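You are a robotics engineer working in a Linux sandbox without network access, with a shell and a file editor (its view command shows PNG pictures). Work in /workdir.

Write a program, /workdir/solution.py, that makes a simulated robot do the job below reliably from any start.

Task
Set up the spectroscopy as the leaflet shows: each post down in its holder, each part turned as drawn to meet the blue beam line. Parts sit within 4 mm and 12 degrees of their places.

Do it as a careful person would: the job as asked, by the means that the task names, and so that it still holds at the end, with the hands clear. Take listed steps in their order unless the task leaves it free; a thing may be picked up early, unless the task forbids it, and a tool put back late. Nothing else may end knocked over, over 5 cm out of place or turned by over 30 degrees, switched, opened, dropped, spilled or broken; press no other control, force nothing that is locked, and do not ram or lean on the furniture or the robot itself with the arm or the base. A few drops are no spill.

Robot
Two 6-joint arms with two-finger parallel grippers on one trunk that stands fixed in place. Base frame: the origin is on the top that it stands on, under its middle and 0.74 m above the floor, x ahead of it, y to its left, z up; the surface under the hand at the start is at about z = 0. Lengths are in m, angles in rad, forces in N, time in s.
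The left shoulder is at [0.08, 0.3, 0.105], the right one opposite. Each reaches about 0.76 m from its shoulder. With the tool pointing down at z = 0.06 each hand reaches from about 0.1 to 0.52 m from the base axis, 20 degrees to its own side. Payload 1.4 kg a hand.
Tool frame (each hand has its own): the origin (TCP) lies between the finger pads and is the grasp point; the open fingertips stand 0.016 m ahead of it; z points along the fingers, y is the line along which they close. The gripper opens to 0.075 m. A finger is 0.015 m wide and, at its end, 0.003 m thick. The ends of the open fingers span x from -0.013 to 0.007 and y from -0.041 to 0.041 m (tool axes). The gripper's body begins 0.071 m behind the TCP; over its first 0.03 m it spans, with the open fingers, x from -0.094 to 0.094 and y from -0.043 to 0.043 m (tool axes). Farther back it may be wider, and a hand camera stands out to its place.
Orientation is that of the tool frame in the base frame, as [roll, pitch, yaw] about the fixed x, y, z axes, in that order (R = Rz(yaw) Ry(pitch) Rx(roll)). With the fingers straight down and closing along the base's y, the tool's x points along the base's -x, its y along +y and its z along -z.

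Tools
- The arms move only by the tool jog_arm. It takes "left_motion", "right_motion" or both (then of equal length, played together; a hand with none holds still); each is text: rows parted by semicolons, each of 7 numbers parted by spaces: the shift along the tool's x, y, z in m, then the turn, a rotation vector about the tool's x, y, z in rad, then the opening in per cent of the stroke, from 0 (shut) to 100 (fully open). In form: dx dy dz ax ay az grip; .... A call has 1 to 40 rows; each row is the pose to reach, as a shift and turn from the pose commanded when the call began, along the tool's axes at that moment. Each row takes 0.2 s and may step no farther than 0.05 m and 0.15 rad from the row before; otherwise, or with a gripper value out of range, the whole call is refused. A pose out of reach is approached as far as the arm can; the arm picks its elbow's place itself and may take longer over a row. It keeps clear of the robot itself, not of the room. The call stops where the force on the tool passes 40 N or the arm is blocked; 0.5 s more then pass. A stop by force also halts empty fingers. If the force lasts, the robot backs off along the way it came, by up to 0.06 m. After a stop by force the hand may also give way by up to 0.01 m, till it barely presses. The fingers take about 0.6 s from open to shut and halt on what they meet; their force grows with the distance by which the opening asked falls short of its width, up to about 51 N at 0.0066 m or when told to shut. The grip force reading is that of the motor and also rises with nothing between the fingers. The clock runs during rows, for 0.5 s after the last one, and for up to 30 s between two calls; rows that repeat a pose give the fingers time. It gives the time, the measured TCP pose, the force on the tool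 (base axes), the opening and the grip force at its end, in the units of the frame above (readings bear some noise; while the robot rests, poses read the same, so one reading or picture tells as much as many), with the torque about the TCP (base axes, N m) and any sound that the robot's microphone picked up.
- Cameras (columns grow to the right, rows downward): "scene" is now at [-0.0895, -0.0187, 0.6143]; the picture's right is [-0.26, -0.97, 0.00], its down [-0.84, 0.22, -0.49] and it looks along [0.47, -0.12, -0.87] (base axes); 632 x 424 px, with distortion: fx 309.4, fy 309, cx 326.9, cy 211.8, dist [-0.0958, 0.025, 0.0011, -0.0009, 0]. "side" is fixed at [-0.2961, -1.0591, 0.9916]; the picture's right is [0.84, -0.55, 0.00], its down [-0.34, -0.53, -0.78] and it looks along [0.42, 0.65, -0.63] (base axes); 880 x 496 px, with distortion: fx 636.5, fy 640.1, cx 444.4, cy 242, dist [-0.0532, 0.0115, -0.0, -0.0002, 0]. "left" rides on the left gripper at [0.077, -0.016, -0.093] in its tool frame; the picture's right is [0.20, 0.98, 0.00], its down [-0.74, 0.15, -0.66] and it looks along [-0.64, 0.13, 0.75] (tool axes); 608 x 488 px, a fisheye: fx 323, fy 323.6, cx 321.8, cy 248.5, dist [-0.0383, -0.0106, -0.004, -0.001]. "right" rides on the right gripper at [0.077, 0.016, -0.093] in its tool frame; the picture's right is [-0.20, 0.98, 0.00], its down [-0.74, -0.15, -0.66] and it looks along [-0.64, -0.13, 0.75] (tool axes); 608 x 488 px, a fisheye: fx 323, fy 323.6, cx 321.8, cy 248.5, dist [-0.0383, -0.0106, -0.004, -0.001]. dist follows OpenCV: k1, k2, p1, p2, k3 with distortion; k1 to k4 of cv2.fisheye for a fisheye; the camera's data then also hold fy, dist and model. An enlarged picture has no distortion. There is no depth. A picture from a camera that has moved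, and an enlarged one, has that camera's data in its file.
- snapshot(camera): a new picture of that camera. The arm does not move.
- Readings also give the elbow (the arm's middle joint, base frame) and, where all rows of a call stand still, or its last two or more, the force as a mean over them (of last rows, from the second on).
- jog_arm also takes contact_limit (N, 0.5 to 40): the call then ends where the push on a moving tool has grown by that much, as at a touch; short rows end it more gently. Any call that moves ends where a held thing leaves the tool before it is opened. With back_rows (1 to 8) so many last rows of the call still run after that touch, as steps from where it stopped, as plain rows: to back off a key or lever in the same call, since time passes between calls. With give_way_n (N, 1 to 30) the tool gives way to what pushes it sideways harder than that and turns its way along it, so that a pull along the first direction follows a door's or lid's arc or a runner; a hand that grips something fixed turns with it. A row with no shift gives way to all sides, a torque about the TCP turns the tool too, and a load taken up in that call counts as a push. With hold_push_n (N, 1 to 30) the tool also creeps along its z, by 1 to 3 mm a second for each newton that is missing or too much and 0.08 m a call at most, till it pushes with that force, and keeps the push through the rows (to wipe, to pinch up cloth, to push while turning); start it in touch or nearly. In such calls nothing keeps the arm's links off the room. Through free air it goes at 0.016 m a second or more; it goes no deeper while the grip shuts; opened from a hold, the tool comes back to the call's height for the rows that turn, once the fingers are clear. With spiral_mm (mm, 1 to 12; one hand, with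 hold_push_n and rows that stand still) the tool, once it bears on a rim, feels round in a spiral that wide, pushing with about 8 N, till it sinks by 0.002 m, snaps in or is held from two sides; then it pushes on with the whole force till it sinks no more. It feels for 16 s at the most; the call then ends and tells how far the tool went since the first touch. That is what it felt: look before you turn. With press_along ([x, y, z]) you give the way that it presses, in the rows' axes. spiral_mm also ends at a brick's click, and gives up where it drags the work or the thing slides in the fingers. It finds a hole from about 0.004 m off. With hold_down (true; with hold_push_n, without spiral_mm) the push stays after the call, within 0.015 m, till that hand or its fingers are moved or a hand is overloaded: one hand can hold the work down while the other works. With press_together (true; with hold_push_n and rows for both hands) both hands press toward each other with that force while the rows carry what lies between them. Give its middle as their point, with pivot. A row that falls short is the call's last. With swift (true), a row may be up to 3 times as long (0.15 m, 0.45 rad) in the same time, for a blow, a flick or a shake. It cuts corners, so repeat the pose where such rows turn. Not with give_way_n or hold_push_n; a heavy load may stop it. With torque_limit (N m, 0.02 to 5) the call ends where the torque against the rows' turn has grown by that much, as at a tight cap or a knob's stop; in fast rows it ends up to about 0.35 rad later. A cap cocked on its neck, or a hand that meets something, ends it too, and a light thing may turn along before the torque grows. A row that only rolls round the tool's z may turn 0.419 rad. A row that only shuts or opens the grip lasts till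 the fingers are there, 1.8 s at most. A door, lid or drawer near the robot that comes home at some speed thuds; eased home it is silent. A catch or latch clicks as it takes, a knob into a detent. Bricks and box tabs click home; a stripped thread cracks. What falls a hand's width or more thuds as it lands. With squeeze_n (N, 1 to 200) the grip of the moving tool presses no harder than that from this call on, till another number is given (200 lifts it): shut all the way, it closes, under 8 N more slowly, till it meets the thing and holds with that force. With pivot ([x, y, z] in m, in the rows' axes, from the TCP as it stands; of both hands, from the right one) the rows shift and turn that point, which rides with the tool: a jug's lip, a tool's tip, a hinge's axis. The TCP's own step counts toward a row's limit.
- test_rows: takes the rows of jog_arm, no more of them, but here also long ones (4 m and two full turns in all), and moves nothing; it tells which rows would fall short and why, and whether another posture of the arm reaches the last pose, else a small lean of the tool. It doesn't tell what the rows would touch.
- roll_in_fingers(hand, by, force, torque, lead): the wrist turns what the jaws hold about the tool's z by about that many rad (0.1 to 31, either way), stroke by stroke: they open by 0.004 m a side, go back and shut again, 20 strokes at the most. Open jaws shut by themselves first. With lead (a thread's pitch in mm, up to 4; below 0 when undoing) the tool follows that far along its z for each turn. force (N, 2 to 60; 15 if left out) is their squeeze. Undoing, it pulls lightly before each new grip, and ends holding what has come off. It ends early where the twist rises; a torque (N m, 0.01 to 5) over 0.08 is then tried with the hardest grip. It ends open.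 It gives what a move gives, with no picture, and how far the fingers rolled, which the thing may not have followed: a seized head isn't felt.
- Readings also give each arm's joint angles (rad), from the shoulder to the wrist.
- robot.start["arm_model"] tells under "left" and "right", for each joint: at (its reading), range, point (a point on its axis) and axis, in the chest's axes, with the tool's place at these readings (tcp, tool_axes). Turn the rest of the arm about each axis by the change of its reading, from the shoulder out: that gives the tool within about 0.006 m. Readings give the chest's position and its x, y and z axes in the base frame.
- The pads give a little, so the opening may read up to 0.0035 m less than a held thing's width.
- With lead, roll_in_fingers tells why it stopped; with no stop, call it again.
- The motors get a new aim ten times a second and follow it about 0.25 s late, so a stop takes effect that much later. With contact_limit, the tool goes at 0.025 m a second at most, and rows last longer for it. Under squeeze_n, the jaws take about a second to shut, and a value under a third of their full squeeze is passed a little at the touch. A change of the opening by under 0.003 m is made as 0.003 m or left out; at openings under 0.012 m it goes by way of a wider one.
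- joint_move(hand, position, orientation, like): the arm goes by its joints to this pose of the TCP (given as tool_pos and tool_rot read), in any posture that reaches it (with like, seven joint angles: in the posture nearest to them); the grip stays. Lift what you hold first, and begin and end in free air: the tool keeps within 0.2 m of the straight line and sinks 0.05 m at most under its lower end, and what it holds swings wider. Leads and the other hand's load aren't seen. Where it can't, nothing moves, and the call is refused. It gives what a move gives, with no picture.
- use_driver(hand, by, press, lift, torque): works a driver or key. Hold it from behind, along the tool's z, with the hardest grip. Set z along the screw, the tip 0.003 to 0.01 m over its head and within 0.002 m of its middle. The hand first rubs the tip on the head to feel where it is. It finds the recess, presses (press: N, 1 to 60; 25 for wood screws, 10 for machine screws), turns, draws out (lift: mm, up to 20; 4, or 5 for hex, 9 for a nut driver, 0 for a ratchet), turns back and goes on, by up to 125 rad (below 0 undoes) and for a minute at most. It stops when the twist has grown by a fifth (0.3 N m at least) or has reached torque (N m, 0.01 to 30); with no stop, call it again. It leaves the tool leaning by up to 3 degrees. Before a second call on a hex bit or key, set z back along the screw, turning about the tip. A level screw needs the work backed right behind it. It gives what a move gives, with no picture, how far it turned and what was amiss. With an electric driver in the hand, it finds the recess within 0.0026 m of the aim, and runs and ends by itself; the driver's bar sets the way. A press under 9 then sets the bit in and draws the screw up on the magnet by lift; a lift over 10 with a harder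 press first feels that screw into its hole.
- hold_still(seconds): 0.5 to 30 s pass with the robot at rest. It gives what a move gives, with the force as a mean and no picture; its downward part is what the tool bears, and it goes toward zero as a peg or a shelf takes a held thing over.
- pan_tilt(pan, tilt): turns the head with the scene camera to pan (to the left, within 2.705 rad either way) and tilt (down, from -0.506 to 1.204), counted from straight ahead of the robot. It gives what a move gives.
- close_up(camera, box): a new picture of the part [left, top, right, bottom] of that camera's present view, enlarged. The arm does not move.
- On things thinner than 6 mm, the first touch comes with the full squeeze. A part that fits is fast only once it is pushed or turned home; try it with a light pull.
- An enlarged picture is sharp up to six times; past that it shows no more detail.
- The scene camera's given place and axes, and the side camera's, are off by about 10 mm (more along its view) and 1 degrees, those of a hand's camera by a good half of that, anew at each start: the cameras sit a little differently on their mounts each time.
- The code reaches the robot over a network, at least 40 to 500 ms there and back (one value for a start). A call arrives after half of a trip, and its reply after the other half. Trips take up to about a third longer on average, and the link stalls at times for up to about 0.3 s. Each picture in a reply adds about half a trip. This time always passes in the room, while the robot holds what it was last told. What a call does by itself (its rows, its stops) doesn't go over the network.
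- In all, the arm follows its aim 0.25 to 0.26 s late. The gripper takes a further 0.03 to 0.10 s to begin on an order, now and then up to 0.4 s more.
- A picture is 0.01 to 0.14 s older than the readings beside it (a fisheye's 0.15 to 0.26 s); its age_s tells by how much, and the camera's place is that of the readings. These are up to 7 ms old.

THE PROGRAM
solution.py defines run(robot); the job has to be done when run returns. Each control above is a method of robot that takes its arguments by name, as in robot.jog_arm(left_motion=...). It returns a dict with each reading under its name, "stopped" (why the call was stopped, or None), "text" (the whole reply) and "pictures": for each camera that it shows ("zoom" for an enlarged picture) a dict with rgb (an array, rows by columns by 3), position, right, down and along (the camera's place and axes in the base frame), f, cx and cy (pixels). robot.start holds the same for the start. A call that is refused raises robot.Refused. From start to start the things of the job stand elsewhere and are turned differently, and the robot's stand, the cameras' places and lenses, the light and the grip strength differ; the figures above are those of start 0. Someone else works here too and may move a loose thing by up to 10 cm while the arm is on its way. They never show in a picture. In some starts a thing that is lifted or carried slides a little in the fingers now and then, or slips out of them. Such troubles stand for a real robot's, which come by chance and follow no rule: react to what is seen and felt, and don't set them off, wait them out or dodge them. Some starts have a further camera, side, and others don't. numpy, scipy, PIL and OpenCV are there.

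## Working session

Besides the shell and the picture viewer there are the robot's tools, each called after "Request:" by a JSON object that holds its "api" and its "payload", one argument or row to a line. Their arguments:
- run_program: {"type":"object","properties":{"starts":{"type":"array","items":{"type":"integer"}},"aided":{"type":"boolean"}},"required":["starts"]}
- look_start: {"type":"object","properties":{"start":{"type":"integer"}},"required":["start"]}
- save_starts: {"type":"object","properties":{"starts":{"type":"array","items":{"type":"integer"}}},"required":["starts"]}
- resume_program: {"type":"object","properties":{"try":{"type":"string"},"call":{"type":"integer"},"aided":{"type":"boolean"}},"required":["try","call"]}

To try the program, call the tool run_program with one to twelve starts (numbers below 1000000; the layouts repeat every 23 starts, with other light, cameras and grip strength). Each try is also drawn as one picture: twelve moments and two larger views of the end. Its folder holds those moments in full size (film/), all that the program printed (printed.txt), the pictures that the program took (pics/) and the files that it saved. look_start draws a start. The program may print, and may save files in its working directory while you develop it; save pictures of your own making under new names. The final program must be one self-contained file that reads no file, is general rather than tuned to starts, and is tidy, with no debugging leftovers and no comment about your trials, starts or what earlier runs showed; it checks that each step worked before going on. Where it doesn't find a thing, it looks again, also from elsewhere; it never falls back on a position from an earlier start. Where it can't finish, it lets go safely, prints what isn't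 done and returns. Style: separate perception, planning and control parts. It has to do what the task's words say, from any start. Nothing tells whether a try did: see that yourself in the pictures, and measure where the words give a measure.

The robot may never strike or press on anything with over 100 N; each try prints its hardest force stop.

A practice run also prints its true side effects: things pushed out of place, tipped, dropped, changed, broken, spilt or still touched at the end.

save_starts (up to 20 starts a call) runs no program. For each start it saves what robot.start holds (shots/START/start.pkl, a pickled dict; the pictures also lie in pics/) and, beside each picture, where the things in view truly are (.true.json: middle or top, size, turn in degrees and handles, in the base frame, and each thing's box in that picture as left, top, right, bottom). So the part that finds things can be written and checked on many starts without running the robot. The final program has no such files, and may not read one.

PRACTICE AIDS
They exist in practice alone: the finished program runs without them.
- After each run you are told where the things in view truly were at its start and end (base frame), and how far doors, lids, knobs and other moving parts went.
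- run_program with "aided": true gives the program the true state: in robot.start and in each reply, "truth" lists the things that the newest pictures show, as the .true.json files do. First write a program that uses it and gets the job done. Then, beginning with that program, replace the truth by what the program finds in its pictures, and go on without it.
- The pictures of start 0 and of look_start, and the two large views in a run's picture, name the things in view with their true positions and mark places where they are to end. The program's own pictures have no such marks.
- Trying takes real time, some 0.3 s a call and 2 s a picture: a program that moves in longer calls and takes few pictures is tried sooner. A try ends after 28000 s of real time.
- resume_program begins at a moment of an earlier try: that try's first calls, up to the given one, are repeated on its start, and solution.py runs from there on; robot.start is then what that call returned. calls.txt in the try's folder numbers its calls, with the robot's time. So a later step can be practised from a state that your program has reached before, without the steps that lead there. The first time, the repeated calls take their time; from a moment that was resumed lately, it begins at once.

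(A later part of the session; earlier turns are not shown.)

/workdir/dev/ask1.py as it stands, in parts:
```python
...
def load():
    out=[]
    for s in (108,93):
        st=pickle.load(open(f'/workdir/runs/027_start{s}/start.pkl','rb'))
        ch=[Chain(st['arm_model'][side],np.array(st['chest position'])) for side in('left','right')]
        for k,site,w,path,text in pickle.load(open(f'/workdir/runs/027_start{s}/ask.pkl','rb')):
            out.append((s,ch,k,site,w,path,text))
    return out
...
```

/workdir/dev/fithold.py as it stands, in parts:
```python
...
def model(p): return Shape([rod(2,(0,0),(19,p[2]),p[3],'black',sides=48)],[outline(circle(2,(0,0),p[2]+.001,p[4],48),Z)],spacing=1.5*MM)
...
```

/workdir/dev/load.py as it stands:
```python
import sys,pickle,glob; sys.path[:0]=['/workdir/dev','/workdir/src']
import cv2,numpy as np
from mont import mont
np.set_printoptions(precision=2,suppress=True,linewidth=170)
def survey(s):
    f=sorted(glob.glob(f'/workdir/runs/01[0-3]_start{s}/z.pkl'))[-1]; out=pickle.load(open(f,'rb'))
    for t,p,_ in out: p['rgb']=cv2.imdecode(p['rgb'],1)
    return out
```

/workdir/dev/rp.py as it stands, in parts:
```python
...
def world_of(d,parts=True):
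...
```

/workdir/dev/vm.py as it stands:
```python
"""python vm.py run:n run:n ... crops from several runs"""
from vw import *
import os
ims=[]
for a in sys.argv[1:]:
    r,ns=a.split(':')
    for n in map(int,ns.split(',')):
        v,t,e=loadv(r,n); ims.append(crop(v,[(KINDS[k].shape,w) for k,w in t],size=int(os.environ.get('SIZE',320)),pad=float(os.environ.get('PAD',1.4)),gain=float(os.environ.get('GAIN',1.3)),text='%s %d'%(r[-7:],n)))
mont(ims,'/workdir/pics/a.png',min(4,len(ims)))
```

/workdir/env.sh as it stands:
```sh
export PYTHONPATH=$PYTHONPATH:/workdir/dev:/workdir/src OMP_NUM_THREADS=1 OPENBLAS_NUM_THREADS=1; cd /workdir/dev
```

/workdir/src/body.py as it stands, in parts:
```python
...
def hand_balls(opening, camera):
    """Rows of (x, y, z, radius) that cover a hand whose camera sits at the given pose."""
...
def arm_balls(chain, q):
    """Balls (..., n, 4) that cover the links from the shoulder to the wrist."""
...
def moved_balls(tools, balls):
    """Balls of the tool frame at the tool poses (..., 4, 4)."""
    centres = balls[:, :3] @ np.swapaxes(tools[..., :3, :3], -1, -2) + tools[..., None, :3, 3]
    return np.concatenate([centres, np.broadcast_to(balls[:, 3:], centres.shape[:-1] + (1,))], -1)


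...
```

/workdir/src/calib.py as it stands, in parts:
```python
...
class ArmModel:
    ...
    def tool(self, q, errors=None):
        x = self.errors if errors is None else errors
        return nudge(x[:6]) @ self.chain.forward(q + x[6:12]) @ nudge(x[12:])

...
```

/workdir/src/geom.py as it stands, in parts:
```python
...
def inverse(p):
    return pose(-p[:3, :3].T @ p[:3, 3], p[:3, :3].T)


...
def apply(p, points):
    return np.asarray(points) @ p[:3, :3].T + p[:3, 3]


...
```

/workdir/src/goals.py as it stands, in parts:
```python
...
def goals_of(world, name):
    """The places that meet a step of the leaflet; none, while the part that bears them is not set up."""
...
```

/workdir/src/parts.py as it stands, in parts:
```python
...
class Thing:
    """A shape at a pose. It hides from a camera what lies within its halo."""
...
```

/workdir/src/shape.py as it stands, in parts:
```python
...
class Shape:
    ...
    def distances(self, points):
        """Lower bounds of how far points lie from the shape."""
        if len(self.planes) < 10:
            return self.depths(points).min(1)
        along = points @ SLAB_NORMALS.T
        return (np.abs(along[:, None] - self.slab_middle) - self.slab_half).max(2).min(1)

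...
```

```bash
. /workdir/env.sh; cat ../src/scout.py
```

```text
from goals import *
#--
# ======================================================================
# Control: moving about, and looking
# ======================================================================

HEAD_SWEEP = ((0.0, 0.0), (0.5, 0.32), (0.9, 0.64), (-0.5, -0.32), (-0.9, -0.64))
SEEN = 0.22


class Scout:
    """Takes the arms and the head round to build up and correct the picture of the table."""

    def __init__(self, robot):
        self.robot, self.head_error = robot, np.eye(4)
        self.arms = [Arm(robot, side) for side in ("left", "right")]
        self.world = World([arm.chain.base for arm in self.arms])
        self.random, self.missed, self.board_confirmed = np.random.default_rng(1), set(), False

    def other(self, arm):
        return self.arms[self.arms[0] is arm]

    def space(self, arm, ignored=(), carriers=()):
        return Space(self.world, arm, self.other(arm), ignored, carriers)

    def go(self, arm, q, carriers=()):
        """Takes an arm to the joint angles by a free path, with the other arm out of the way."""
        if q is not PARK:
            self.park(self.other(arm))
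        for _ in range(3):
            if arm.travel(self.space(arm, carriers=carriers).route(q, self.random), calm=q is not PARK):
                arm.correction = np.eye(4)
                return
            arm.check_hold()
        raise Trouble("the arm was stopped on its way")

    def tour(self, arm, target, distances, count):
        """Takes the hand's camera to viewpoints round a target; yields at each one that it gets to."""
        postures = self.space(arm).viewpoints(target, distances, count, self.random)
        while postures:
            try:
                self.go(arm, postures.pop(np.argmin(np.abs(np.array(postures) - arm.q).max(1))))
            except Trouble as trouble:
                if isinstance(trouble, Lost):
                    raise
                continue
            yield self.look(arm, target) if arm.model.calibrated else arm.look()

    def park(self, arm):
        if np.abs(arm.q - PARK).max() > 0.15:
            self.go(arm, PARK)

    def head_picture(self, points=None):
        """The scene camera's whole view, or the part of it that shows the points, enlarged."""
        if points is None:
            view = self.head_view = View(self.robot.snapshot(camera="scene")["pictures"]["scene"])
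        else:
            pixels, size = self.head_view.project(points), np.array(self.head_view.size)
            half = size * np.clip((np.ptp(pixels, axis=0) / size).max(), 1 / 6, 0.99) / 2
            middle = np.clip((pixels.min(0) + pixels.max(0)) / 2, half, size - half)
            box = [int(value) for value in np.r_[middle - half, middle + half]]
            view = View(self.robot.close_up(camera="scene", box=box)["pictures"]["zoom"])
        view.pose = view.stated @ self.head_error
        return view

    def head_standpoint(self, area):
        """Whole and enlarged views of an area from the head, with the robot's own parts that block them."""
        for arm in self.arms:
            self.park(arm)
        views, corners = [], np.array([(a * 0.13, b * 0.19, z) for a in SIGNS for b in SIGNS for z in (0, 0.1)])
        for pan, y in HEAD_SWEEP:
            if area[1][0] - 0.16 < y < area[1][1] + 0.16:
                self.robot.pan_tilt(pan=pan, tilt=1.0)
                views.append(self.head_picture())
                views += [self.head_picture(corners + (x, y, 0)) for x in (0.12, 0.34, 0.56)
                          if area[0][0] - 0.12 < x < area[0][1] + 0.12]
        return views, [np.concatenate([POLE_BALLS[:8]] + [arm.balls() for arm in self.arms])]

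    def hand_standpoint(self, arm, view):
        return [view], arm.fingers() + [np.r_[POLE_BALLS, self.other(arm).balls(), arm_balls(arm.chain, arm.q)[:13]]]

    def find_board(self, views, blockers, turns, area):
        score, board = find_fixture(views, BOARD, "black", turns, area, 9 * MM, blockers, 0.02)
        if score < 0.25:
            raise Trouble("the breadboard was not found")
        return board

    def survey(self):
        """Finds the board, calibrates the cameras and the arms on it, and finds everything else."""
        for arm in self.arms:
            for corners in ([arm.q - np.eye(6)[1] * 0.5, PARK], [PARK], [PARK]):
                if arm.travel(corners, calm=False):
                    break
        head = views, blockers = self.head_standpoint(self.world.area)
        board = self.find_board(views[::4], blockers, spins(60), ((0.1, 0.52), (-0.48, 0.48)))
        self.head_error, board = calibrate_head(views, board, blockers)
        self.world.put_board(board)
        find_fixtures(self.world, views, blockers[0])
        find_missing(self.world, [head], [head], 0, self.world.area)
        standpoints = [head]
        for arm in sorted(self.arms, key=lambda arm: -np.linalg.norm(arm.chain.base - board[:3, 3])):
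            standpoints += self.calibrate(arm)
        self.search(standpoints)
        self.world.trodden = [part.centre[:2] for part in self.world.parts]

    def calibrate(self, arm):
        """Looks at the board from several postures to learn the errors of an arm and its camera."""
        world, shots = self.world, []
        for _ in range(3):
            shots += [(view, arm.q) for view in self.tour(arm, world.board[:3, 3], (0.22, 0.32), 6)]
            if not shots:
                continue
            arm.model.camera = camera_from_fingers([shot[0] for shot in shots], arm.width, arm.model.stated_camera)
            arm.model.sightings = []
            for view, q in shots:
                view.pose = arm.model.tool(q) @ arm.model.camera
                if fit := sight_board(view, world.board, arm.fingers(arm.model.tool(q))):
                    arm.model.learn(q, world.board @ inverse(fit[0]), apply(world.board, fit[1]))
            if len(arm.model.sightings) >= 4:
                break
        else:
            raise Trouble(f"the {arm.side} arm could not be calibrated")
        trace('calibrated', arm)
        arm.model.calibrated = True
        for view, q in shots:
            view.pose = arm.model.tool(q) @ arm.model.camera
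        parked = np.r_[POLE_BALLS, self.other(arm).balls(PARK)]
        return [([view], arm.fingers(arm.model.tool(q)) + [parked]) for view, q in shots]

    def search(self, standpoints, near=()):
        """Looks for the missing parts: where they may be, then all over, and in more and more ways."""
        world, hints, visited = self.world, [], []
        for thoroughness in (0, 1):
            hints += find_missing(world, standpoints[:1], standpoints, thoroughness, world.area)
        sweep = [(arm.chain.base + (x, out * np.sign(arm.chain.base[1]), 0.03), 0.2)
                 for arm in sorted(self.arms, key=lambda arm: -np.abs(arm.q - PARK).max())
                 for x, out in ((0.12, 0.0), (0.1, 0.2), (0.45, 0.15), (0.48, -0.15))]
        spots = [(point, 0.13) for point in near]
        while missing_kinds(world) and len(visited) < 20:
            hints = [(score, part) for score, part in hints if part.kind in dict(missing_kinds(world))
                     and all(np.linalg.norm(part.centre - spot) > 0.03 for spot in visited)]
            score, part = max(hints, key=lambda hint: hint[0], default=(0, None))
            if not spots and not sweep and score < 0.08:
                break
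            spot, reach = (spots.pop() if spots else (part.centre, 0.04) if score > 0.08 + 0.02 * len(visited)
                           or not sweep else sweep.pop(0))
            visited.append(spot)
            arm = min(self.arms, key=lambda arm: np.linalg.norm(arm.chain.base - spot))
            fresh = [self.hand_standpoint(arm, view) for view in self.tour(arm, spot, (0.17, 0.28), 2)]
            standpoints += fresh
            for thoroughness in range(2 + (reach < 0.15)):
                hints += find_missing(world, fresh, standpoints, thoroughness, area_round(spot, reach, world.area))
        find_missing(world, standpoints[:1] + standpoints[:0:-2], standpoints, 2, world.area)
        trace('world', self, standpoints)

    def nearest_arm(self, point):
        """The arm to look at a point with: the nearer one, or the one that is out already."""
        return max(self.arms, key=lambda arm: min(np.abs(arm.q - PARK).max(), 0.2) - (arm.held is not None)
                   - np.linalg.norm(arm.chain.base - point))

    def find_near(self, part):
        """Looks from several sides at where a part was, and at its seat. Tells whether it is there."""
        world, arm = self.world, self.nearest_arm(part.centre)
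        views = [self.hand_standpoint(arm, view) for view in self.tour(arm, part.centre, (0.14, 0.2), 3)]
        starts = [part.pose] + [goal.pose for name in STEPS if name == part.kind.name and not part.kind.has_post
                                for goal in goals_of(world, name)[:1]]
        shift = 0.7 * MM if all(view.on_dots for (view,), _ in views) else 3 * MM
        world.parts.remove(part)
        finds = []
        for (view,), blockers in views:
            for start in starts:
                guess = Thing(part.shape, start, part.kind)
                guess.information = belief(start, 4 * MM, 0.1)[1]
                guess = refit(view, guess, world.things() + blockers, shift)[2]
                finds.append(credit(world, shaken(view, guess, world.things() + blockers)[1], views, shift))
        world.parts.append(part)
        share, weight, again = max(finds, key=lambda find: find[0], default=(0, 0, part))
        trace('review', part, again, share, weight)
        if share < SEEN + 0.03 or weight < 0.9:
            return False
        part.pose, part.information = again.pose, again.information
        set_line_right(world, part, views, shift)
        return True

    def find_again(self, gone):
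        """Looks for a part that is not where it was, and for any other that has left its place with it."""
        world = self.world
        if gone in self.on_board() and self.find_near(gone):
            return
        world.parts.remove(gone)
        head, doubted = self.head_standpoint(world.area), [gone]
        for part in [part for part in world.parts if not part.held]:
            share, weight, _ = credit(world, part, [head])
            if weight > 0.5 and share < 0.12:
                world.parts.remove(part)
                doubted.append(part)
        self.search([head], [part.centre * (1, 1, 0) + 0.03 * Z for part in doubted])
        for part in doubted[1:]:
            if part.kind in dict(missing_kinds(world)) and not overlaps(world, part, world.parts):
                world.parts.append(part)

    def look_again(self, parts, mistrusting):
        """Checks parts from near by, and searches for what is missing; if mistrusting, also for more of their kind."""
        world, gone = self.world, [part for part in parts if not self.find_near(part)]
        world.parts, world.doubted = [part for part in world.parts if part not in gone], parts * mistrusting
        try:
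            if missing_kinds(world):
                self.search([self.head_standpoint(world.area)], [part.centre for part in gone])
        finally:
            world.doubted = []

    def find_board_again(self):
        """Finds the board anew from the head. If it has moved, the parts on it have gone along."""
        world, before, self.board_confirmed = self.world, self.world.board, True
        views, blockers = self.head_standpoint(area_round(before[:3, 3], 0.15))
        turns = [before[:3, :3] @ turn(Z * angle) for angle in np.arange(-0.8, 0.81, 0.1)]
        seen = self.find_board(views, blockers, turns, area_round(before[:3, 3], 0.13))
        fits = [(view, sight_board(view, seen, blockers)) for view in views if view.lens]
        boards = [flattened(view.pose @ fit[0]) for view, fit in fits if fit]
        trace('boards', [gap(board, before) for board in boards])
        if boards and all(np.any(np.array(gap(board, before)) > (4 * MM, 0.02)) for board in boards):
            for part in self.on_board():
                part.pose = boards[0] @ inverse(before) @ part.pose
            world.put_board(boards[0])

    def on_board(self):
        back = inverse(self.world.board)
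        return [part for part in self.world.parts
                if not part.held and np.all(np.abs(apply(back, part.centre)[:2]) < PLATE.high[:2])]

    def look(self, arm, point, learning=False):
        """A picture from the hand. Dots of the board near the point correct the hand's pose."""
        view, board = arm.look(), self.world.board
        near = np.linalg.norm((point - board[:3, 3])[:2]) < 0.2
        fit = fit_dots(view, board, 6 * MM, 5, (3 * MM, 0.004)) if near else None
        if fit:
            camera = board @ inverse(fit[0])
            if learning:
                arm.model.learn(arm.q, camera, apply(board, fit[1]))
            trace('dots', arm, camera, point)
            arm.correction = camera @ inverse(arm.model.tool(arm.q) @ arm.model.camera)
            view.pose = camera
        view.on_dots = bool(fit)
        return view

    def check_board(self, arm, view):
        """Raises BoardInDoubt if a picture from the hand shows neither dots nor holders where they should be."""
        if view.on_dots or self.board_confirmed:
            return
        things = self.world.things() + arm.fingers()
        sights = np.array([likeness(view, HOLDER, holder.pose, [thing for thing in things if thing is not holder])
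                           for holder in self.world.holders])
        scores = sights[sights[:, 1] > 0.4, 0]
        trace('holders', view.on_dots, scores)
        if len(scores) > 1 and scores.max() < 0.25:
            raise BoardInDoubt("the breadboard is not seen where it was")

    def inspect(self, arm, part, shift):
        """Fits a part and its neighbours anew from the hand. Where no dots tell the hand's pose, they do."""
        world, view = self.world, self.look(arm, part.centre)
        blockers, settled = self.hand_standpoint(arm, view)[1], self.on_board()
        if part in settled:
            self.check_board(arm, view)
        set_line_right(world, part, [([view], blockers)], shift)
        near = [thing for thing in world.parts + world.stands if thing is part or thing not in settled
                and np.linalg.norm(thing.centre - part.centre) < 0.07 + thing.shape.radius + part.shape.radius]
        fits = {thing: refit(view, thing, world.things(but=[thing]) + blockers,
                             0.7 * MM if view.on_dots and thing in settled else shift) for thing in near}
        moves = [again.centre - thing.centre for thing, (score, in_sight, again) in fits.items()
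                 if score > 0.3 and in_sight > 0.4]
        back = pose(-np.median(moves, axis=0) if moves and not view.on_dots else 0)
        trace('registered', back, len(moves))
        arm.correction, view.pose = back @ arm.correction, back @ view.pose
        for thing in sorted(set(near) - set(world.stands), key=lambda thing: thing is not part):
            score, in_sight, again = fits[thing]
            again.pose = back @ again.pose
            if thing is part and score < 0.35:
                score, again = shaken(view, again, world.things(but=[part]) + blockers)
            if thing not in settled and (score < 0.33 if thing is part else score < 0.1 and in_sight > 0.7):
                elsewhere = self.seek_nearby(view, thing, blockers)
                near_by = gap(elsewhere[1].pose, again.pose)[0] < thing.shape.radius
                score, again = elsewhere if elsewhere[0] > score + (0.05 if near_by else 0.2) else (score, again)
            if thing is part or gap(again.pose, thing.pose)[0] > 0.01:
                trace('update', view, thing, again, score, in_sight)
            if score > (SEEN if thing is part else 0.3) and (thing is part or in_sight > 0.4):
                thing.pose, thing.information = again.pose, again.information
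            elif thing is part or (score < 0.1 and in_sight > 0.7 and thing.kind not in self.missed):
                self.missed.add(thing.kind)
                raise Lost(thing, "is not where it was")

    def seek_nearby(self, view, part, blockers):
        """The best score of a part round where it was, lessened for being only one view's, and the part there."""
        world, finds = self.world, [(0.0, part)]
        world.parts.remove(part)
        for thoroughness in (0, 1):
            found = search_parts(world, [view], part.kind, 1, blockers, area_round(part.centre, 0.12), thoroughness)
            finds += [(0.85 * score, grounded(world, again)) for score, again in found[:1]
                      if score > 0.35 + 0.12 * thoroughness]
            if len(finds) > 1:
                break
        world.parts.append(part)
        return max(finds, key=lambda find: find[0])

    def review(self):
        """Looks at the parts on the board from several sides, and notes how each one stands."""
        world, arm, standpoints = self.world, self.nearest_arm(self.world.board[:3, 3]), []
        for view in self.tour(arm, world.board[:3, 3] + 0.07 * Z, (0.19, 0.26), 4):
            self.check_board(arm, view)
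            standpoints.append(self.hand_standpoint(arm, view))
        for part in self.on_board():
            part.information, part.seen_in = seated_information(part), None
            set_line_right(world, part, standpoints, 0.7 * MM)
            share, weight, again = credit(world, part, standpoints, 0.7 * MM)
            trace('review', part, again, share, weight)
            if weight > 1.5 and share < 0.12:
                return self.find_again(part)
            part.pose = again.pose
```

```bash
. /workdir/env.sh; sed -n 533,602p ../runs/025_start110/log.txt | cut -c1-170
```

```text
[1091 1018] PLAN front mirror 2.9 L~ w44/60/60 lean 15/15 goal
[1095 1024]    mv r 19 d 509.0 err [-7.6 -4.2  1.6] [ 0.3 -0.8 -0.7] F [ 0.3  2.2 -0.7] w 62.7   
[1100 1031]    mv l 30 d 345.5 err [ 0.7 -1.2 -1.7] [ 0.1  0.4 -0. ] F [-0.7 -0.1 -0.8] w 60.0   
[1101 1031]   dots [ 0.3  0.6 -0.3] [ 0.1 -0.1  0. ]
[1101 1031]   update mirror 0.50 sight 0.90 [0.1 0.  0. ] [-0.3 -0.2 -0.1] at [278.3 137.4  74.3] v077_mirror
[1104 1036]    mv l 11 d 38.5 err [ 0.5 -0.1  0.9] [ 0.1 -0.1 -0.2] F [ 0.6 -0.6  0.8] w 60.0   
[1105 1038]    mv l 8 d 1.0 err [-0.3  0.2  0.4] [ 0.   0.1 -0. ] F [ 1.8 -1.3  0.4] w 60.0   
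[1106 1038]   dots [-0.1  0.2 -0.2] [-0. -0. -0.]
[1106 1038]   update mirror 0.50 sight 0.90 [-0.  0.  0.] [-0.1  0.   0.1] at [278.2 137.4  74.3] v078_mirror
[1109 1043]    mv l 14 d 38.3 err [-0.2 -1.4 -0.1] [-0.1  0.  -0.1] F [ 2.3 -1.4  0.5] w 60.0   
[1111 1046]    mv l 8 d 1.4 err [0.3 1.  0.4] [-0.1 -0.2  0.1] F [0.2 0.2 0.5] w 60.0   
[1113 1048]    mv l 2 d 0.0 err [ 0.4 -0.3  0.1] [-0.  -0.1  0. ] F [ 0.2 -1.1  1.2] w 43.5   
[1115 1048]    mv l 1 d 0.0 err [ 0.4 -0.3  0.1] [-0.  -0.1  0. ] F [ 0.6 -0.8  0.1] w 43.5   
[1115 1048]  closed mirror width 43.5 of 44.0 [0.7 0.7 0.6] [-0.2 -0.3  0.1]
[1124 1053]    mv l 17 d 2.3 err [-0.1 -0.5 -0. ] [-0.1  0.2 -0. ] F [-0.4  0.3 -0.2] w 43.5   
[1127 1055]    mv l 7 d 2.6 err [-0.4 -0.2  2.6] [-0.2 -0.3 -0.2] F [-0.9  0.7  1.2] w 43.5   
[1127 1055]  down to -2.5 [-0.1 -0.6  0.2] [-0.2 -0.3 -0.2] F [-0.9  0.7  1.2]
[1129 1056]    mv l 1 d 2.6 err [0.1 0.1 0.1] [-0.  0. -0.] F [ 0.2 -0.6 -1.5] w 43.5   
[1131 1058]    mv l 2 d 0.0 err [0.1 0.2 0.1] [-0.  0. -0.] F [ 0.8 -0.3 -0.3] w 56.4   
[1133 1061]    mv l 13 d 38.0 err [ 1.6 -0.9 -0.9] [0.  0.1 0.3] F [ 1.4 -0.4  0.5] w 56.4   
[1135 1061]   dots [-0.1 -0.5  0.1] [-0.  0. -0.]
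[1135 1061]   update mirror 0.52 sight 0.90 [-0.3 -0.2 -0. ] [ 0.1 -0.1 -0.5] at [279.  136.3  74.2] v079_mirror
[1135 1061] PLAN iris 3.5 L w10/26/26 lean 14/15 goal
[1141 1068]    mv l 26 d 53.9 err [-3.   0.7  0.6] [ 0.2  0.1 -0.3] F [-0.9 -0.4  0.3] w 26.4   
[1143 1068]   registered [-0.4  1.9 -0.3] 3
[1143 1068]   update iris 0.61 sight 0.99 [ 0.3 -0.5  0. ] [ 0.1  0.1 -0.2] at [291.5  63.2  48.6] v080_iris
[1145 1073]    mv l 10 d 20.2 err [ 1.2 -0.2 -0.2] [-0.1 -0.   0.1] F [ 0.  -1.3  0.7] w 26.4   
[1146 1075]    mv l 8 d 1.3 err [ 0.7 -0.1  0.7] [-0.2 -0.2 -0.1] F [ 0.2 -0.7  0.5] w 26.4   
[1147 1075]   registered [-0.3 -0.   0. ] 3
[1147 1075]   update iris 0.63 sight 0.99 [0. 0. 0.] [ 0.   0.1 -0.2] at [291.5  63.2  48.6] v081_iris
[1150 1080]    mv l 14 d 38.6 err [-0.7  0.9 -1.5] [0.3 0.1 0.1] F [ 0.2 -0.1 -0.5] w 26.4   
[1152 1082]    mv l 8 d 1.8 err [-0.7  0.4  0. ] [0.1 0.1 0.1] F [ 0.5 -0.7  0. ] w 26.4   
[1153 1084]    mv l 2 d 0.0 err [-0.2 -0.1  0. ] [-0.   0.  -0.1] F [ 0.5 -0.7  0.4] w 9.3   
[1154 1085]    mv l 1 d 0.0 err [-0.2 -0.1 -0. ] [-0.  0. -0.] F [ 0.5 -0.4  0.2] w 9.3   
[1154 1085]  closed iris width 9.3 of 10.0 [-0.9  0.3  0.1] [0.1 0.1 0.1]
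[1158 1088]    mv l 12 d 30.1 err [ 0.3  0.3 -2.3] [ 0.1  0.2 -0.1] F [-0.8 -0.4 -1. ] w 9.3   
[1160 1088]   inhand 0.57 0.57 [0.3 0.1 0.2] [ 0.1 -0.5  0.3] v082_held
[1166 1095]    mv l 23 d 156.9 err [-0.1 -0.2  1.6] [-0.2  0.2 -0.2] F [ 0.4 -0.3 -0.3] w 9.3   
[1168 1095]   dots [0.3 0.3 0. ] [-0.  -0.1  0.2]
[1168 1095]   inhand 0.56 0.56 [ 0.2  0.1 -0.5] [-0.1  0.1 -0.2] v083_held
[1171 1099]    mv l 10 d 10.0 err [-0.2 -0.4  0.5] [-0.2 -0.3  0.1] F [ 0.4 -0.5 -0.3] w 9.3   
[1173 1099]   dots [ 0.1 -0.   0. ] [-0.   0.1 -0. ]
[1173 1099]   inhand 0.54 0.54 [-0.3  0.   0.7] [-0.  -0.   0.1] v084_held
[1176 1102]    mv l 8 d 0.6 err [ 1.2  0.4 -0.5] [-0.1 -0.1  0.3] F [ 2.4  0.1 -0.2] w 9.3   
[1179 1104]    mv l 8 d 1.3 err [-0.4  0.3  0.1] [0.1 0.  0.1] F [ 0.  -0.7 -0.9] w 9.3   
[1181 1107]    mv l 8 d 0.5 err [ 0.1 -0.3 -0.4] [-0.1 -0.1 -0. ] F [ 0.8 -0.4 -0.6] w 9.3   
[1186 1110]    mv l 10 d 12.6 err [-2.  -0.1  7. ] [-0.1 -0.5 -0.4] F [-2.3  0.4  2.4] w 9.3   
[1186 1110]  down to 20.0 [-1.3 -0.3 27.2] [-0.1 -0.5 -0.4] F [-2.3  0.4  2.4]
[1189 1113]    mv l 10 d 13.1 err [-1.6  0.4 -1.1] [ 0.2  0.4 -0.2] F [-0.5  0.2 -1.7] w 9.3   
[1190 1113]   dots [ 0.3  0.3 -0.1] [ 0.1 -0.2 -0.1]
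[1191 1113]   inhand 0.54 0.54 [ 0.   0.2 -0. ] [-0.3 -0.   0. ] v085_held
[1194 1116]    mv l 8 d 2.2 err [ 0.4 -0.5  0.6] [-0.1 -0.1 -0.1] F [-0.1 -0.6 -1.1] w 9.3   
[1196 1118]    mv l 8 d 0.9 err [ 0.2 -0.1  0.4] [ 0. -0.  0.] F [-0.5  0.6 -2.3] w 9.3   
[1201 1121]    mv l 10 d 13.4 err [-0.9  0.8  7. ] [-0.2 -0.9 -0.1] F [-0.4  0.   2.6] w 9.3   
[1201 1121]  down to 20.0 [-1.3  0.3 27.4] [-0.2 -0.9 -0.1] F [-0.4  0.   2.6]
[1205 1124]    mv l 11 d 13.5 err [ 0.3 -0.1 -0.2] [ 0. -0. -0.] F [-0.3 -0.4 -1.3] w 9.3   
[1206 1124]   dots [-0.2 -0.7 -0.2] [ 0.   0.  -0.1]
[1206 1124]   inhand 0.51 0.51 [ 0.4 -0.  -1.4] [-0.1  0.1 -0.1] v086_held
[1209 1128]    mv l 8 d 1.4 err [-0.1 -0.2  0.6] [ 0.1 -0.3 -0.1] F [ 1.6 -0.6  0.4] w 9.3   
[1213 1131]    mv l 10 d 13.6 err [-0.5 -0.7  0.8] [-0.2  0.1 -0.1] F [ 1.7 -1.1  1.4] w 9.3   
[1213 1131]  down to 20.0 [ 1.  -0.8 20.8] [-0.2  0.1 -0.1] F [ 1.7 -1.1  1.4]
[1218 1134]    mv l 12 d 22.5 err [-0.9 -0.2  0.9] [-0.2  0.1 -0.1] F [-0.6  0.2  0.3] w 9.3   
[1218 1134]  down to -2.5 [ 0.7 -0.3 -1.6] [-0.2  0.1 -0.1] F [-0.6  0.2  0.3]
[1222 1136]    mv l 7 d 3.0 err [-0.8  0.3  3.8] [-0.3 -0.   0. ] F [-0.4 -0.8  2. ] w 9.3   
[1222 1136]  down to -5.5 [ 1.   0.1 -1.6] [-0.3 -0.  -0. ] F [-0.4 -0.8  2. ]
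[1224 1137]    mv l 1 d 3.9 err [-0.1 -0.   0.3] [-0.2  0.  -0. ] F [ 0.9 -2.4 -0.7] w 9.3   
[1226 1139]    mv l 2 d 0.0 err [ 0.2 -0.3  1.1] [-0.2  0.1  0.1] F [ 0.   0.3 -1.5] w 22.2   
[1228 1142]    mv l 13 d 39.1 err [ 0.6 -0.3 -0.4] [-0.2  0.1  0.1] F [0.6 0.2 0.1] w 22.2   
[1229 1142]   dots [-0.1  0.   0.5] [-0.  0.  0.]
[1230 1142]   update iris 0.45 sight 0.78 [ 0.2  0.3 -0.1] [0.1 0.  2.1] at [296.9 222.   76.1] v087_iris
```

```bash
. /workdir/env.sh; sed -n 670,690p ../runs/025_start110/log.txt | cut -c1-170; echo; sed -n 770,783p ../runs/025_start107/log.txt | cut -c1-170;  echo; sed -n 905,925p ../runs/025_start107/log.txt | cut -c1-170; echo; sed -n 212,232p ../runs/025_start93/log.txt | cut -c1-170
```

```text
[1363 1265] PLAN jacket inf 
[1365 1265] PLAN jacket 24.1 L w53/69/61 lean 26/24 goal
[1368 1265] PLAN jacket 24.1 L w53/69/61 lean 26/24 goal
[1377 1280]    mv l 30 d 579.6 err [-1.3 -0.9 -2.4] [ 0.4  0.1 -0.1] F [-0.4  1.5 -0.3] w 69.3   
[1377 1282]    mv l 2 d 0.0 err [ 0.1  0.  -2.8] [ 0.5  0.2 -0. ] F [ 1.9 -5.6  1.2] w 69.3   
[1379 1282]   registered [-1.3  3.3 -2.6] 1
[1379 1282]   update jacket 0.77 sight 1.00 [0. 0. 0.] [-0.  -0.1 -0.1] at [ 140.3 -227.2   17.4] v100_jacket
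[1381 1286]    mv l 9 d 6.5 err [ 0.2 -0.5  3.1] [-0.5 -0.3  0. ] F [-0.8  1.5 -0.5] w 69.3   
[1382 1288]    mv l 8 d 3.1 err [ 0.2 -0.4 -0.2] [-0.   0.2 -0. ] F [ 0.3 -0.9  1. ] w 69.3   
[1383 1288]   registered [ 0.5 -0.9  0. ] 1
[1383 1288]   update jacket 0.79 sight 1.00 [0. 0. 0.] [ 0.1 -0.  -0. ] at [ 140.3 -227.2   17.4] v101_jacket
[1386 1292]    mv l 13 d 37.5 err [ 0.1 -0.4  0.8] [ 0.  -0.1  0.1] F [ 0.4 -0.8 -0.5] w 69.3   
[1387 1295]    mv l 2 d 0.0 err [ 0.2  0.2 -0.1] [ 0. -0.  0.] F [-0.3  3.1  0.8] w 52.8   
[1389 1296]    mv l 1 d 0.0 err [ 0.2  0.2 -0.1] [ 0. -0.  0.] F [0.  2.4 0.2] w 52.8   
[1389 1296]  closed jacket width 52.8 of 53.0 [ 0.3 -0.2  0.8] [ 0.  -0.1  0.1]
[1393 1300]    mv l 14 d 30.0 err [  0.4   3.6 -10.9] [1.5 0.1 0.1] F [-1.   4.8 -3.1] w 52.8   
[1394 1300]   inhand 0.70 0.70 [-0.4 -0.1 -0.3] [ 0.1 -0.   0.4] v102_held
[1406 1308]    mv l 30 d 567.7 err [-2.  -1.6 -6.8] [-1.6  0.9 -0.2] F [ 1.  -0.8 -1.5] w 52.8   
[1409 1310]    mv l 3 d 0.0 err [-2.1 -1.7 -6.8] [-1.5  1.  -0.3] F [ 0.9 -0.4  0. ] w 52.8   
[1411 1310]   dots [-0.2 -0.8 -0.2] [-0.   0.1 -0.1]
[1412 1310]   inhand 0.58 0.58 [-0.1  0.   0.1] [ 0.   1.2 -0.3] v103_held

[1412 1258]    mv r 10 d 17.7 err [ 0.5 -0.  -0.7] [ 0.1 -0.  -0.1] F [0.3 0.9 1. ] w 41.3   
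[1413 1261]    mv r 8 d 0.9 err [-0.6  0.6 -0.1] [0.2 0.  0. ] F [ 1.2 -0.2  0.9] w 41.3   
[1414 1261]   registered [ 0.  -0.1 -0.2] 4
[1414 1261]   update cell 0.51 sight 1.00 [ 0.1 -0.1  0. ] [-0.   0.1 -0. ] at [ 296.5 -216.7   20.4] v110_cell
[1416 1265]    mv r 16 d 37.2 err [-1.6 -0.8 -1.8] [-0.   0.4 -0.3] F [-0.1  1.3 -0.2] w 41.3   
[1418 1267]    mv r 8 d 2.5 err [-1.2  1.4  0.4] [0.  0.1 0.3] F [ 1.1 -0.5  0.1] w 41.3   
[1419 1269]    mv r 8 d 1.9 err [ 0.7 -0.1  0.6] [ 0.1 -0.2  0.2] F [-0.7  0.2  0. ] w 41.3   
[1421 1270]    mv r 2 d 0.0 err [-0.1  0.1  0.1] [-0.   0.  -0.2] F [-0.3 -0.7 -0.4] w 37.4   
[1422 1271]    mv r 1 d 0.0 err [-0.1  0.1  0.1] [-0.   0.  -0.2] F [-0.9  0.2 -0.4] w 37.4   
[1422 1271]  closed cell width 37.4 of 25.4 [0.7 0.  0.8] [ 0.1 -0.2 -0.1]
[1423 1272]    mv r 2 d 0.0 err [ 0.1 -0.2  0.1] [-0.   0.  -0.3] F [-1.8  0.1  0.5] w 41.3   
[1425 1276]    mv r 15 d 37.9 err [ 0.5 -1.1 -0.6] [-0.1 -0.2 -0.4] F [-0.4 -0.3 -0.7] w 41.3   
[1425 1276] PRINT the fingers did not close on the cell as they should
[1426 1276] PLAN cell 12.0 R w25/41/41 lean 30/29 goal

[1626 1464]   update collimator 0.58 sight 0.96 [0. 0. 0.] [-0.1  0.1  0.1] at [621.  376.8  46. ] v133_collimator
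[1628 1466]    mv l 9 d 10.1 err [1.5 0.3 5.5] [ 0.3 -0.9 -0.1] F [ 0.7  0.2 -0.4] w 27.3   
[1629 1468]    mv l 9 d 5.7 err [-0.8  0.3  1.4] [-0.1  0.3  0. ] F [ 1.2  0.8 -0.1] w 27.3   
[1630 1468]   registered [-0.5 -1.  -1.2] 1
[1630 1468]   update collimator 0.60 sight 0.96 [0. 0. 0.] [ 0.2 -0.4  0. ] at [621.  376.8  46. ] v134_collimator
[1633 1472]    mv l 16 d 38.1 err [ 1.   0.3 -3.6] [-0.1 -0.1 -0. ] F [-3.9 -2.2 -1.6] w 27.3   
[1634 1475]    mv l 9 d 3.7 err [1.4 0.2 3.7] [ 0.4 -0.5  0.1] F [ 1.   1.1 -0.3] w 27.3   
[1635 1477]    mv l 8 d 4.0 err [-1.7  0.2 -3.5] [-0.1  0.6 -0.2] F [-1.3 -1.1 -0.5] w 27.3   
[1637 1479]    mv l 8 d 3.9 err [ 0.3 -0.   1.3] [ 0.1 -0.1  0.1] F [-2.6 -1.2 -0.6] w 27.3   
[1637 1480]    mv l 2 d 0.0 err [ 0.2 -0.2  0.3] [ 0. -0.  0.] F [ 0.7  0.8 -0.1] w 0.0   
[1638 1481]    mv l 1 d 0.0 err [ 0.2 -0.2  0.3] [ 0. -0.  0.] F [ 0.8  0.7 -0.2] w 0.0   
[1638 1481]  closed collimator width 0.0 of 11.8 [ 0.5 -0.2  1.6] [ 0.1 -0.1  0.1]
[1639 1482]    mv l 2 d 0.0 err [ 0.2 -0.2  0.2] [ 0. -0.  0.] F [ 1.  -0.1 -1.6] w 28.1   
[1641 1486]    mv l 14 d 38.0 err [-0.1  0.2  3.9] [ 0.1 -0.2 -0.1] F [-4.1 -1.3 -2.2] w 28.1   
[1641 1486] PRINT the fingers did not close on the collimator as they should
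[1641 1486] PLAN collimator 9.6 L w11/27/27 lean 29/30 goal
[1642 1488]    mv l 8 d 10.4 err [-1.9 -0.9 -8.4] [-0.6  0.9  0.1] F [-2.1 -0.4 -1.4] w 28.1   
[1645 1488]   update collimator 0.01 sight 0.96 [-4.1  1.4 -0. ] [-0.1 -2.3 -0.7] at [616.9 378.2  45.9] v135_collimator
[1645 1488] PRINT the collimator is not where it was
[1649 1496]    mv l 30 d 322.0 err [-4.1 -1.3  5. ] [ 0.4 -1.2 -0.3] F [0.5 1.1 2.6] w 28.1   
[1650 1498]    mv l 9 d 105.3 err [-6.  -2.1  1.7] [ 0.1 -1.1 -0.1] F [-0.3  0.3  1.3] w 28.1   

[ 410  363]    mv l 20 d 297.5 err [ 1.  -0.5 -1.2] [-0.2 -0.1 -0.1] F [ 1.3 -0.5 -0.1] w 66.3   
[ 411  363]   dots [ 0.9 -1.5  0.5] [-0.   0.2 -0.2]
[ 412  363]   update mirror 0.44 sight 0.96 [-0.5  0.3  0.5] [ 0.1 -0.3  0. ] at [345.9 210.8  22.7] v023_mirror
[ 413  366]    mv l 8 d 4.2 err [-0.7 -0.4 -0.1] [ 0.1  0.5 -0. ] F [ 0.4 -1.   0.5] w 66.3   
[ 415  368]    mv l 8 d 0.8 err [0.  0.2 0.7] [ 0.  -0.2  0. ] F [-0.8  0.1 -0.9] w 66.3   
[ 416  368]   dots [ 0.7 -0.5 -0.1] [-0.1 -0.1  0.1]
[ 416  368]   update mirror 0.44 sight 0.97 [0.2 0.1 0.1] [ 0.1 -0.3 -0.1] at [346.1 210.9  22.8] v024_mirror
[ 418  372]    mv l 14 d 38.3 err [ 0.9 -0.8  2.4] [-0.  -0.3 -0.1] F [ 2.8 -0.1 -0.3] w 66.3   
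[ 420  374]    mv l 8 d 2.7 err [-0.   0.3 -1.6] [-0.2 -0.1  0. ] F [ 0.9 -0.3  0.6] w 66.3   
[ 421  375]    mv l 2 d 0.0 err [-0.1  0.1  0.1] [-0.   0.1  0. ] F [0.7 0.3 0. ] w 0.0   
[ 422  376]    mv l 1 d 0.0 err [-0.1  0.1  0.2] [-0.   0.1  0. ] F [-0.9  0.3 -0.3] w 0.0   
[ 422  376]  closed mirror width 0.0 of 50.7 [-0.2  0.2 -1.4] [-0.2  0.1  0. ]
[ 423  377]    mv l 2 d 0.0 err [ 0.  -0.   0.1] [-0.   0.1  0. ] F [-0.3  0.  -0.5] w 66.7   
[ 425  380]    mv l 13 d 38.1 err [ 0.5  0.7 -0.9] [0.1 0.4 0.2] F [ 1.7 -0.4  1.4] w 66.7   
[ 425  380] PRINT the fingers did not close on the mirror as they should
[ 427  380] PLAN back mirror 14.7 L w40/56/56 lean 0/0 table, L w50/66/66 lean 45/45 H3, R~ w44/60/60 lean 15/15 goal
[ 432  388]    mv l 24 d 33.4 err [-1.2  0.9  0.2] [0.2 0.1 0.2] F [-1.9  0.  -0.1] w 56.6   
[ 433  388]   dots [ 0.8 -1.1  0.7] [ 0.1  0.  -0. ]
[ 434  388]   update mirror 0.38 sight 1.00 [63.  -2.  -0.8] [-0.5  0.2 -2.1] at [409.1 208.8  22. ] v025_mirror
[ 434  388] PRINT the mirror lies differently than planned for
[ 436  388] PLAN back mirror 13.4 L w50/66/66 lean 0/0 table, R w50/66/66 lean 45/45 goal
```

```bash
. /workdir/env.sh; cat > x12.py <<'E'
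from rp import *
d='/workdir/runs/025_start110'; arms,W=world_of(d); M=pickle.load(open(d+'/moves.pkl','rb'))
L=[l for l in enumerate(open(d+'/log.txt'),1) if ' mv ' in l[1]]; print(len(L),len(M))
g=goals_of(W,'front mirror')[0]; m=Thing(KINDS['mirror'].shape,g.pose,KINDS['mirror']); print(m.centre*1e3)
for (n,l),(side,start,lead,path,leads,q,held,F,w) in zip(L,M):
    if n<553: continue
    a=arms[side=='right']; P=np.r_[path,[q]]; b=hand_balls(w,a.model.camera); B=np.concatenate([moved_balls(a.model.tool(P),b),arm_balls(a.chain,P)],1)
    D=(m.shape.distances(apply(inverse(m.pose),B[...,:3].reshape(-1,3))).reshape(B.shape[:2])-B[...,3])
    if D.min()<.012: k=np.unravel_index(D.argmin(),D.shape); print(n,'%.1f'%(D.min()*1e3),k[0],len(P),(b[k[1]]*1e3).round() if k[1]<len(b) else 'link%d'%(k[1]-len(b)),held,l[:90].strip())
E
python x12.py
```

```text
372 372
[279.31 136.47  74.2 ]
556 -0.4 1 27 [  7. -13.  16.   0.] False [1141 1068]    mv l 26 d 53.9 err [-3.   0.7  0.6] [ 0.2  0.1 -0.3] F [-0.9 -0.4  0.3] w 2
```

```bash
. /workdir/env.sh; python vm.py 025_start107:110,112,113 ; sed -n 783,800p ../runs/025_start107/log.txt | cut -c1-150; grep -n "PLAN cell" ../runs/025_start107/log.txt; grep -n "STANDS\|REST" -A6 ../src/parts.py | head -50; grep -n "def under" -A14 ../src/world.py; grep -n "def things" -A10 ../src/world.py
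```

```text
[1426 1276] PLAN cell 12.0 R w25/41/41 lean 30/29 goal
[1428 1279]    mv r 9 d 14.6 err [ 0.3 -0.6  0.8] [ 0.  -0.2  0. ] F [0.9 0.8 0.8] w 41.3   
[1429 1279]   registered [-1.7  0.7 -1. ] 4
[1429 1279]   update cell 0.51 sight 1.00 [-0.2 -0.   0. ] [0.2 0.5 0.6] at [ 296.3 -216.7   20.4] v111_cell
[1431 1282]    mv r 10 d 15.5 err [-1.5  0.7 -1.7] [-0.   0.5  0.2] F [-0.2 -0.1 -0.1] w 41.3   
[1432 1284]    mv r 8 d 2.4 err [-0.2  0.2  0.7] [-0.  -0.1 -0.1] F [-0.9  1.1 -0.1] w 41.3   
[1433 1284]   registered [ 0.  -0.1 -0.1] 4
[1433 1284]   update cell 0.50 sight 1.00 [ 0.1 -0.   0.1] [ 0.1  0.2 -0.1] at [ 296.4 -216.7   20.5] v112_cell
[1436 1288]    mv r 16 d 38.1 err [ 2.2 -1.   1.7] [ 0.  -0.1 -0.3] F [1.9 0.4 0.8] w 41.3   
[1438 1291]    mv r 8 d 3.0 err [ 1.9 -0.6  1.7] [-0.3 -0.5  0. ] F [2.  0.3 3.4] w 41.3   
[1440 1293]    mv r 8 d 2.6 err [1.1 0.2 1.4] [-0.2 -0.5  0. ] F [ 1.2 -0.2  1.8] w 41.3   
[1443 1295]    mv r 8 d 1.8 err [1.3 0.1 1.2] [-0.1 -0.3 -0. ] F [ 1.4 -1.2  5.1] w 41.3   
[1445 1297]    mv r 2 d 0.0 err [ 6.8 -0.9  6.1] [-0.1 -1.6 -0.1] F [0.2 0.5 2.1] w 25.0   
[1446 1298]    mv r 1 d 0.0 err [ 6.8 -0.9  6.1] [-0.1 -1.6 -0.1] F [0.5 0.  2.4] w 25.0   
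[1446 1298]  closed cell width 25.0 of 25.4 [1.5 0.6 1.5] [ 0.3 -0.4  0.2]
[1449 1301]    mv r 13 d 36.7 err [ 0.1 -0.4  0.2] [ 0.1  0.4 -0.1] F [ 0.2  1.  -0.5] w 25.0   
[1450 1301]   inhand 0.52 0.52 [ 0.5  0.2 -0.2] [-0.4  0.7 -0.6] v113_held
[1456 1307]    mv r 26 d 353.6 err [ 0.2 -0.2 -1.4] [-0.6 -0.3 -0.2] F [-0.9 -1.6 -1.9] w 25.0   
765:[1403 1246] PLAN cell 10.0 R w25/41/41 lean 30/29 goal
783:[1426 1276] PLAN cell 12.0 R w25/41/41 lean 30/29 goal
173:STANDS = [Shape([block((-x, x), (-y, y), (0, 26), "black")], spacing=6 * MM) for x, y in ((68, 103), (66, 60))]
174:CELL_REST = Shape([block((-28, 28), (-19, 19), (0, 4.4), "black")] + vees((19, 28), 4.4, "black"))
175:STANDS.append(CELL_REST)
176:IN_STAND, ON_CELL_REST = 4 * MM, 7.3 * MM
177:LOADED_CELL_REST = Shape(CELL_REST.pieces + [(corners + Z * ON_CELL_REST, paint)
178-                                             for corners, paint in KINDS["cell"].shape.pieces])
179-LEAN = turn(Y * np.radians(28))
180-LEAFLET = Shape([solid([LEAN @ (x, y, z) for x in (0, 2) for y in (-210, 210) for z in (1, 302)], "grey")],
181-                [outline([LEAN @ corner for corner in ((0, -y, 7), (0, y, 7), (0, y, z), (0, -y, z))], LEAN @ -X)
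182-                 for y, z in ((202, 140), (67.5, 271))], spacing=12 * MM)
183-
30:    def under(self, part):
31-        """The things that a part lies on or in."""
32-        foot = part.centre * (1, 1, 0) + Z * lowest(part.shape, part.pose)
33-        return [thing for thing in self.things(but=[part]) if thing.centre[2] < part.centre[2]
34-                and thing.shape.distances(apply(inverse(thing.pose), foot[None]))[0] < 4 * MM]
35-
36-    def riders(self, part):
37-        """The parts that lie on a part."""
38-        return [other for other in self.parts if not (part.held or other.held or other.kind.has_post)
39-                and part in self.under(other)]
40-
41-    def levels(self, kind, where):
42-        """Heights on which a part in about this pose could rest."""
43-        centre, on_post = apply(where, kind.shape.centre_of_mass), kind.has_post and where[2, 2] > 0.95
44-        for support in [self.plate] + self.stands:
26:    def things(self, but=()):
27-        fixtures = ([self.plate] if self.plate else []) + self.holders + self.stands + self.leaflet + self.feet
28-        return [thing for thing in fixtures + self.parts + self.foreseen if thing not in but]
29-
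30-    def under(self, part):
31-        """The things that a part lies on or in."""
32-        foot = part.centre * (1, 1, 0) + Z * lowest(part.shape, part.pose)
33-        return [thing for thing in self.things(but=[part]) if thing.centre[2] < part.centre[2]
34-                and thing.shape.distances(apply(inverse(thing.pose), foot[None]))[0] < 4 * MM]
35-
36-    def riders(self, part):
```

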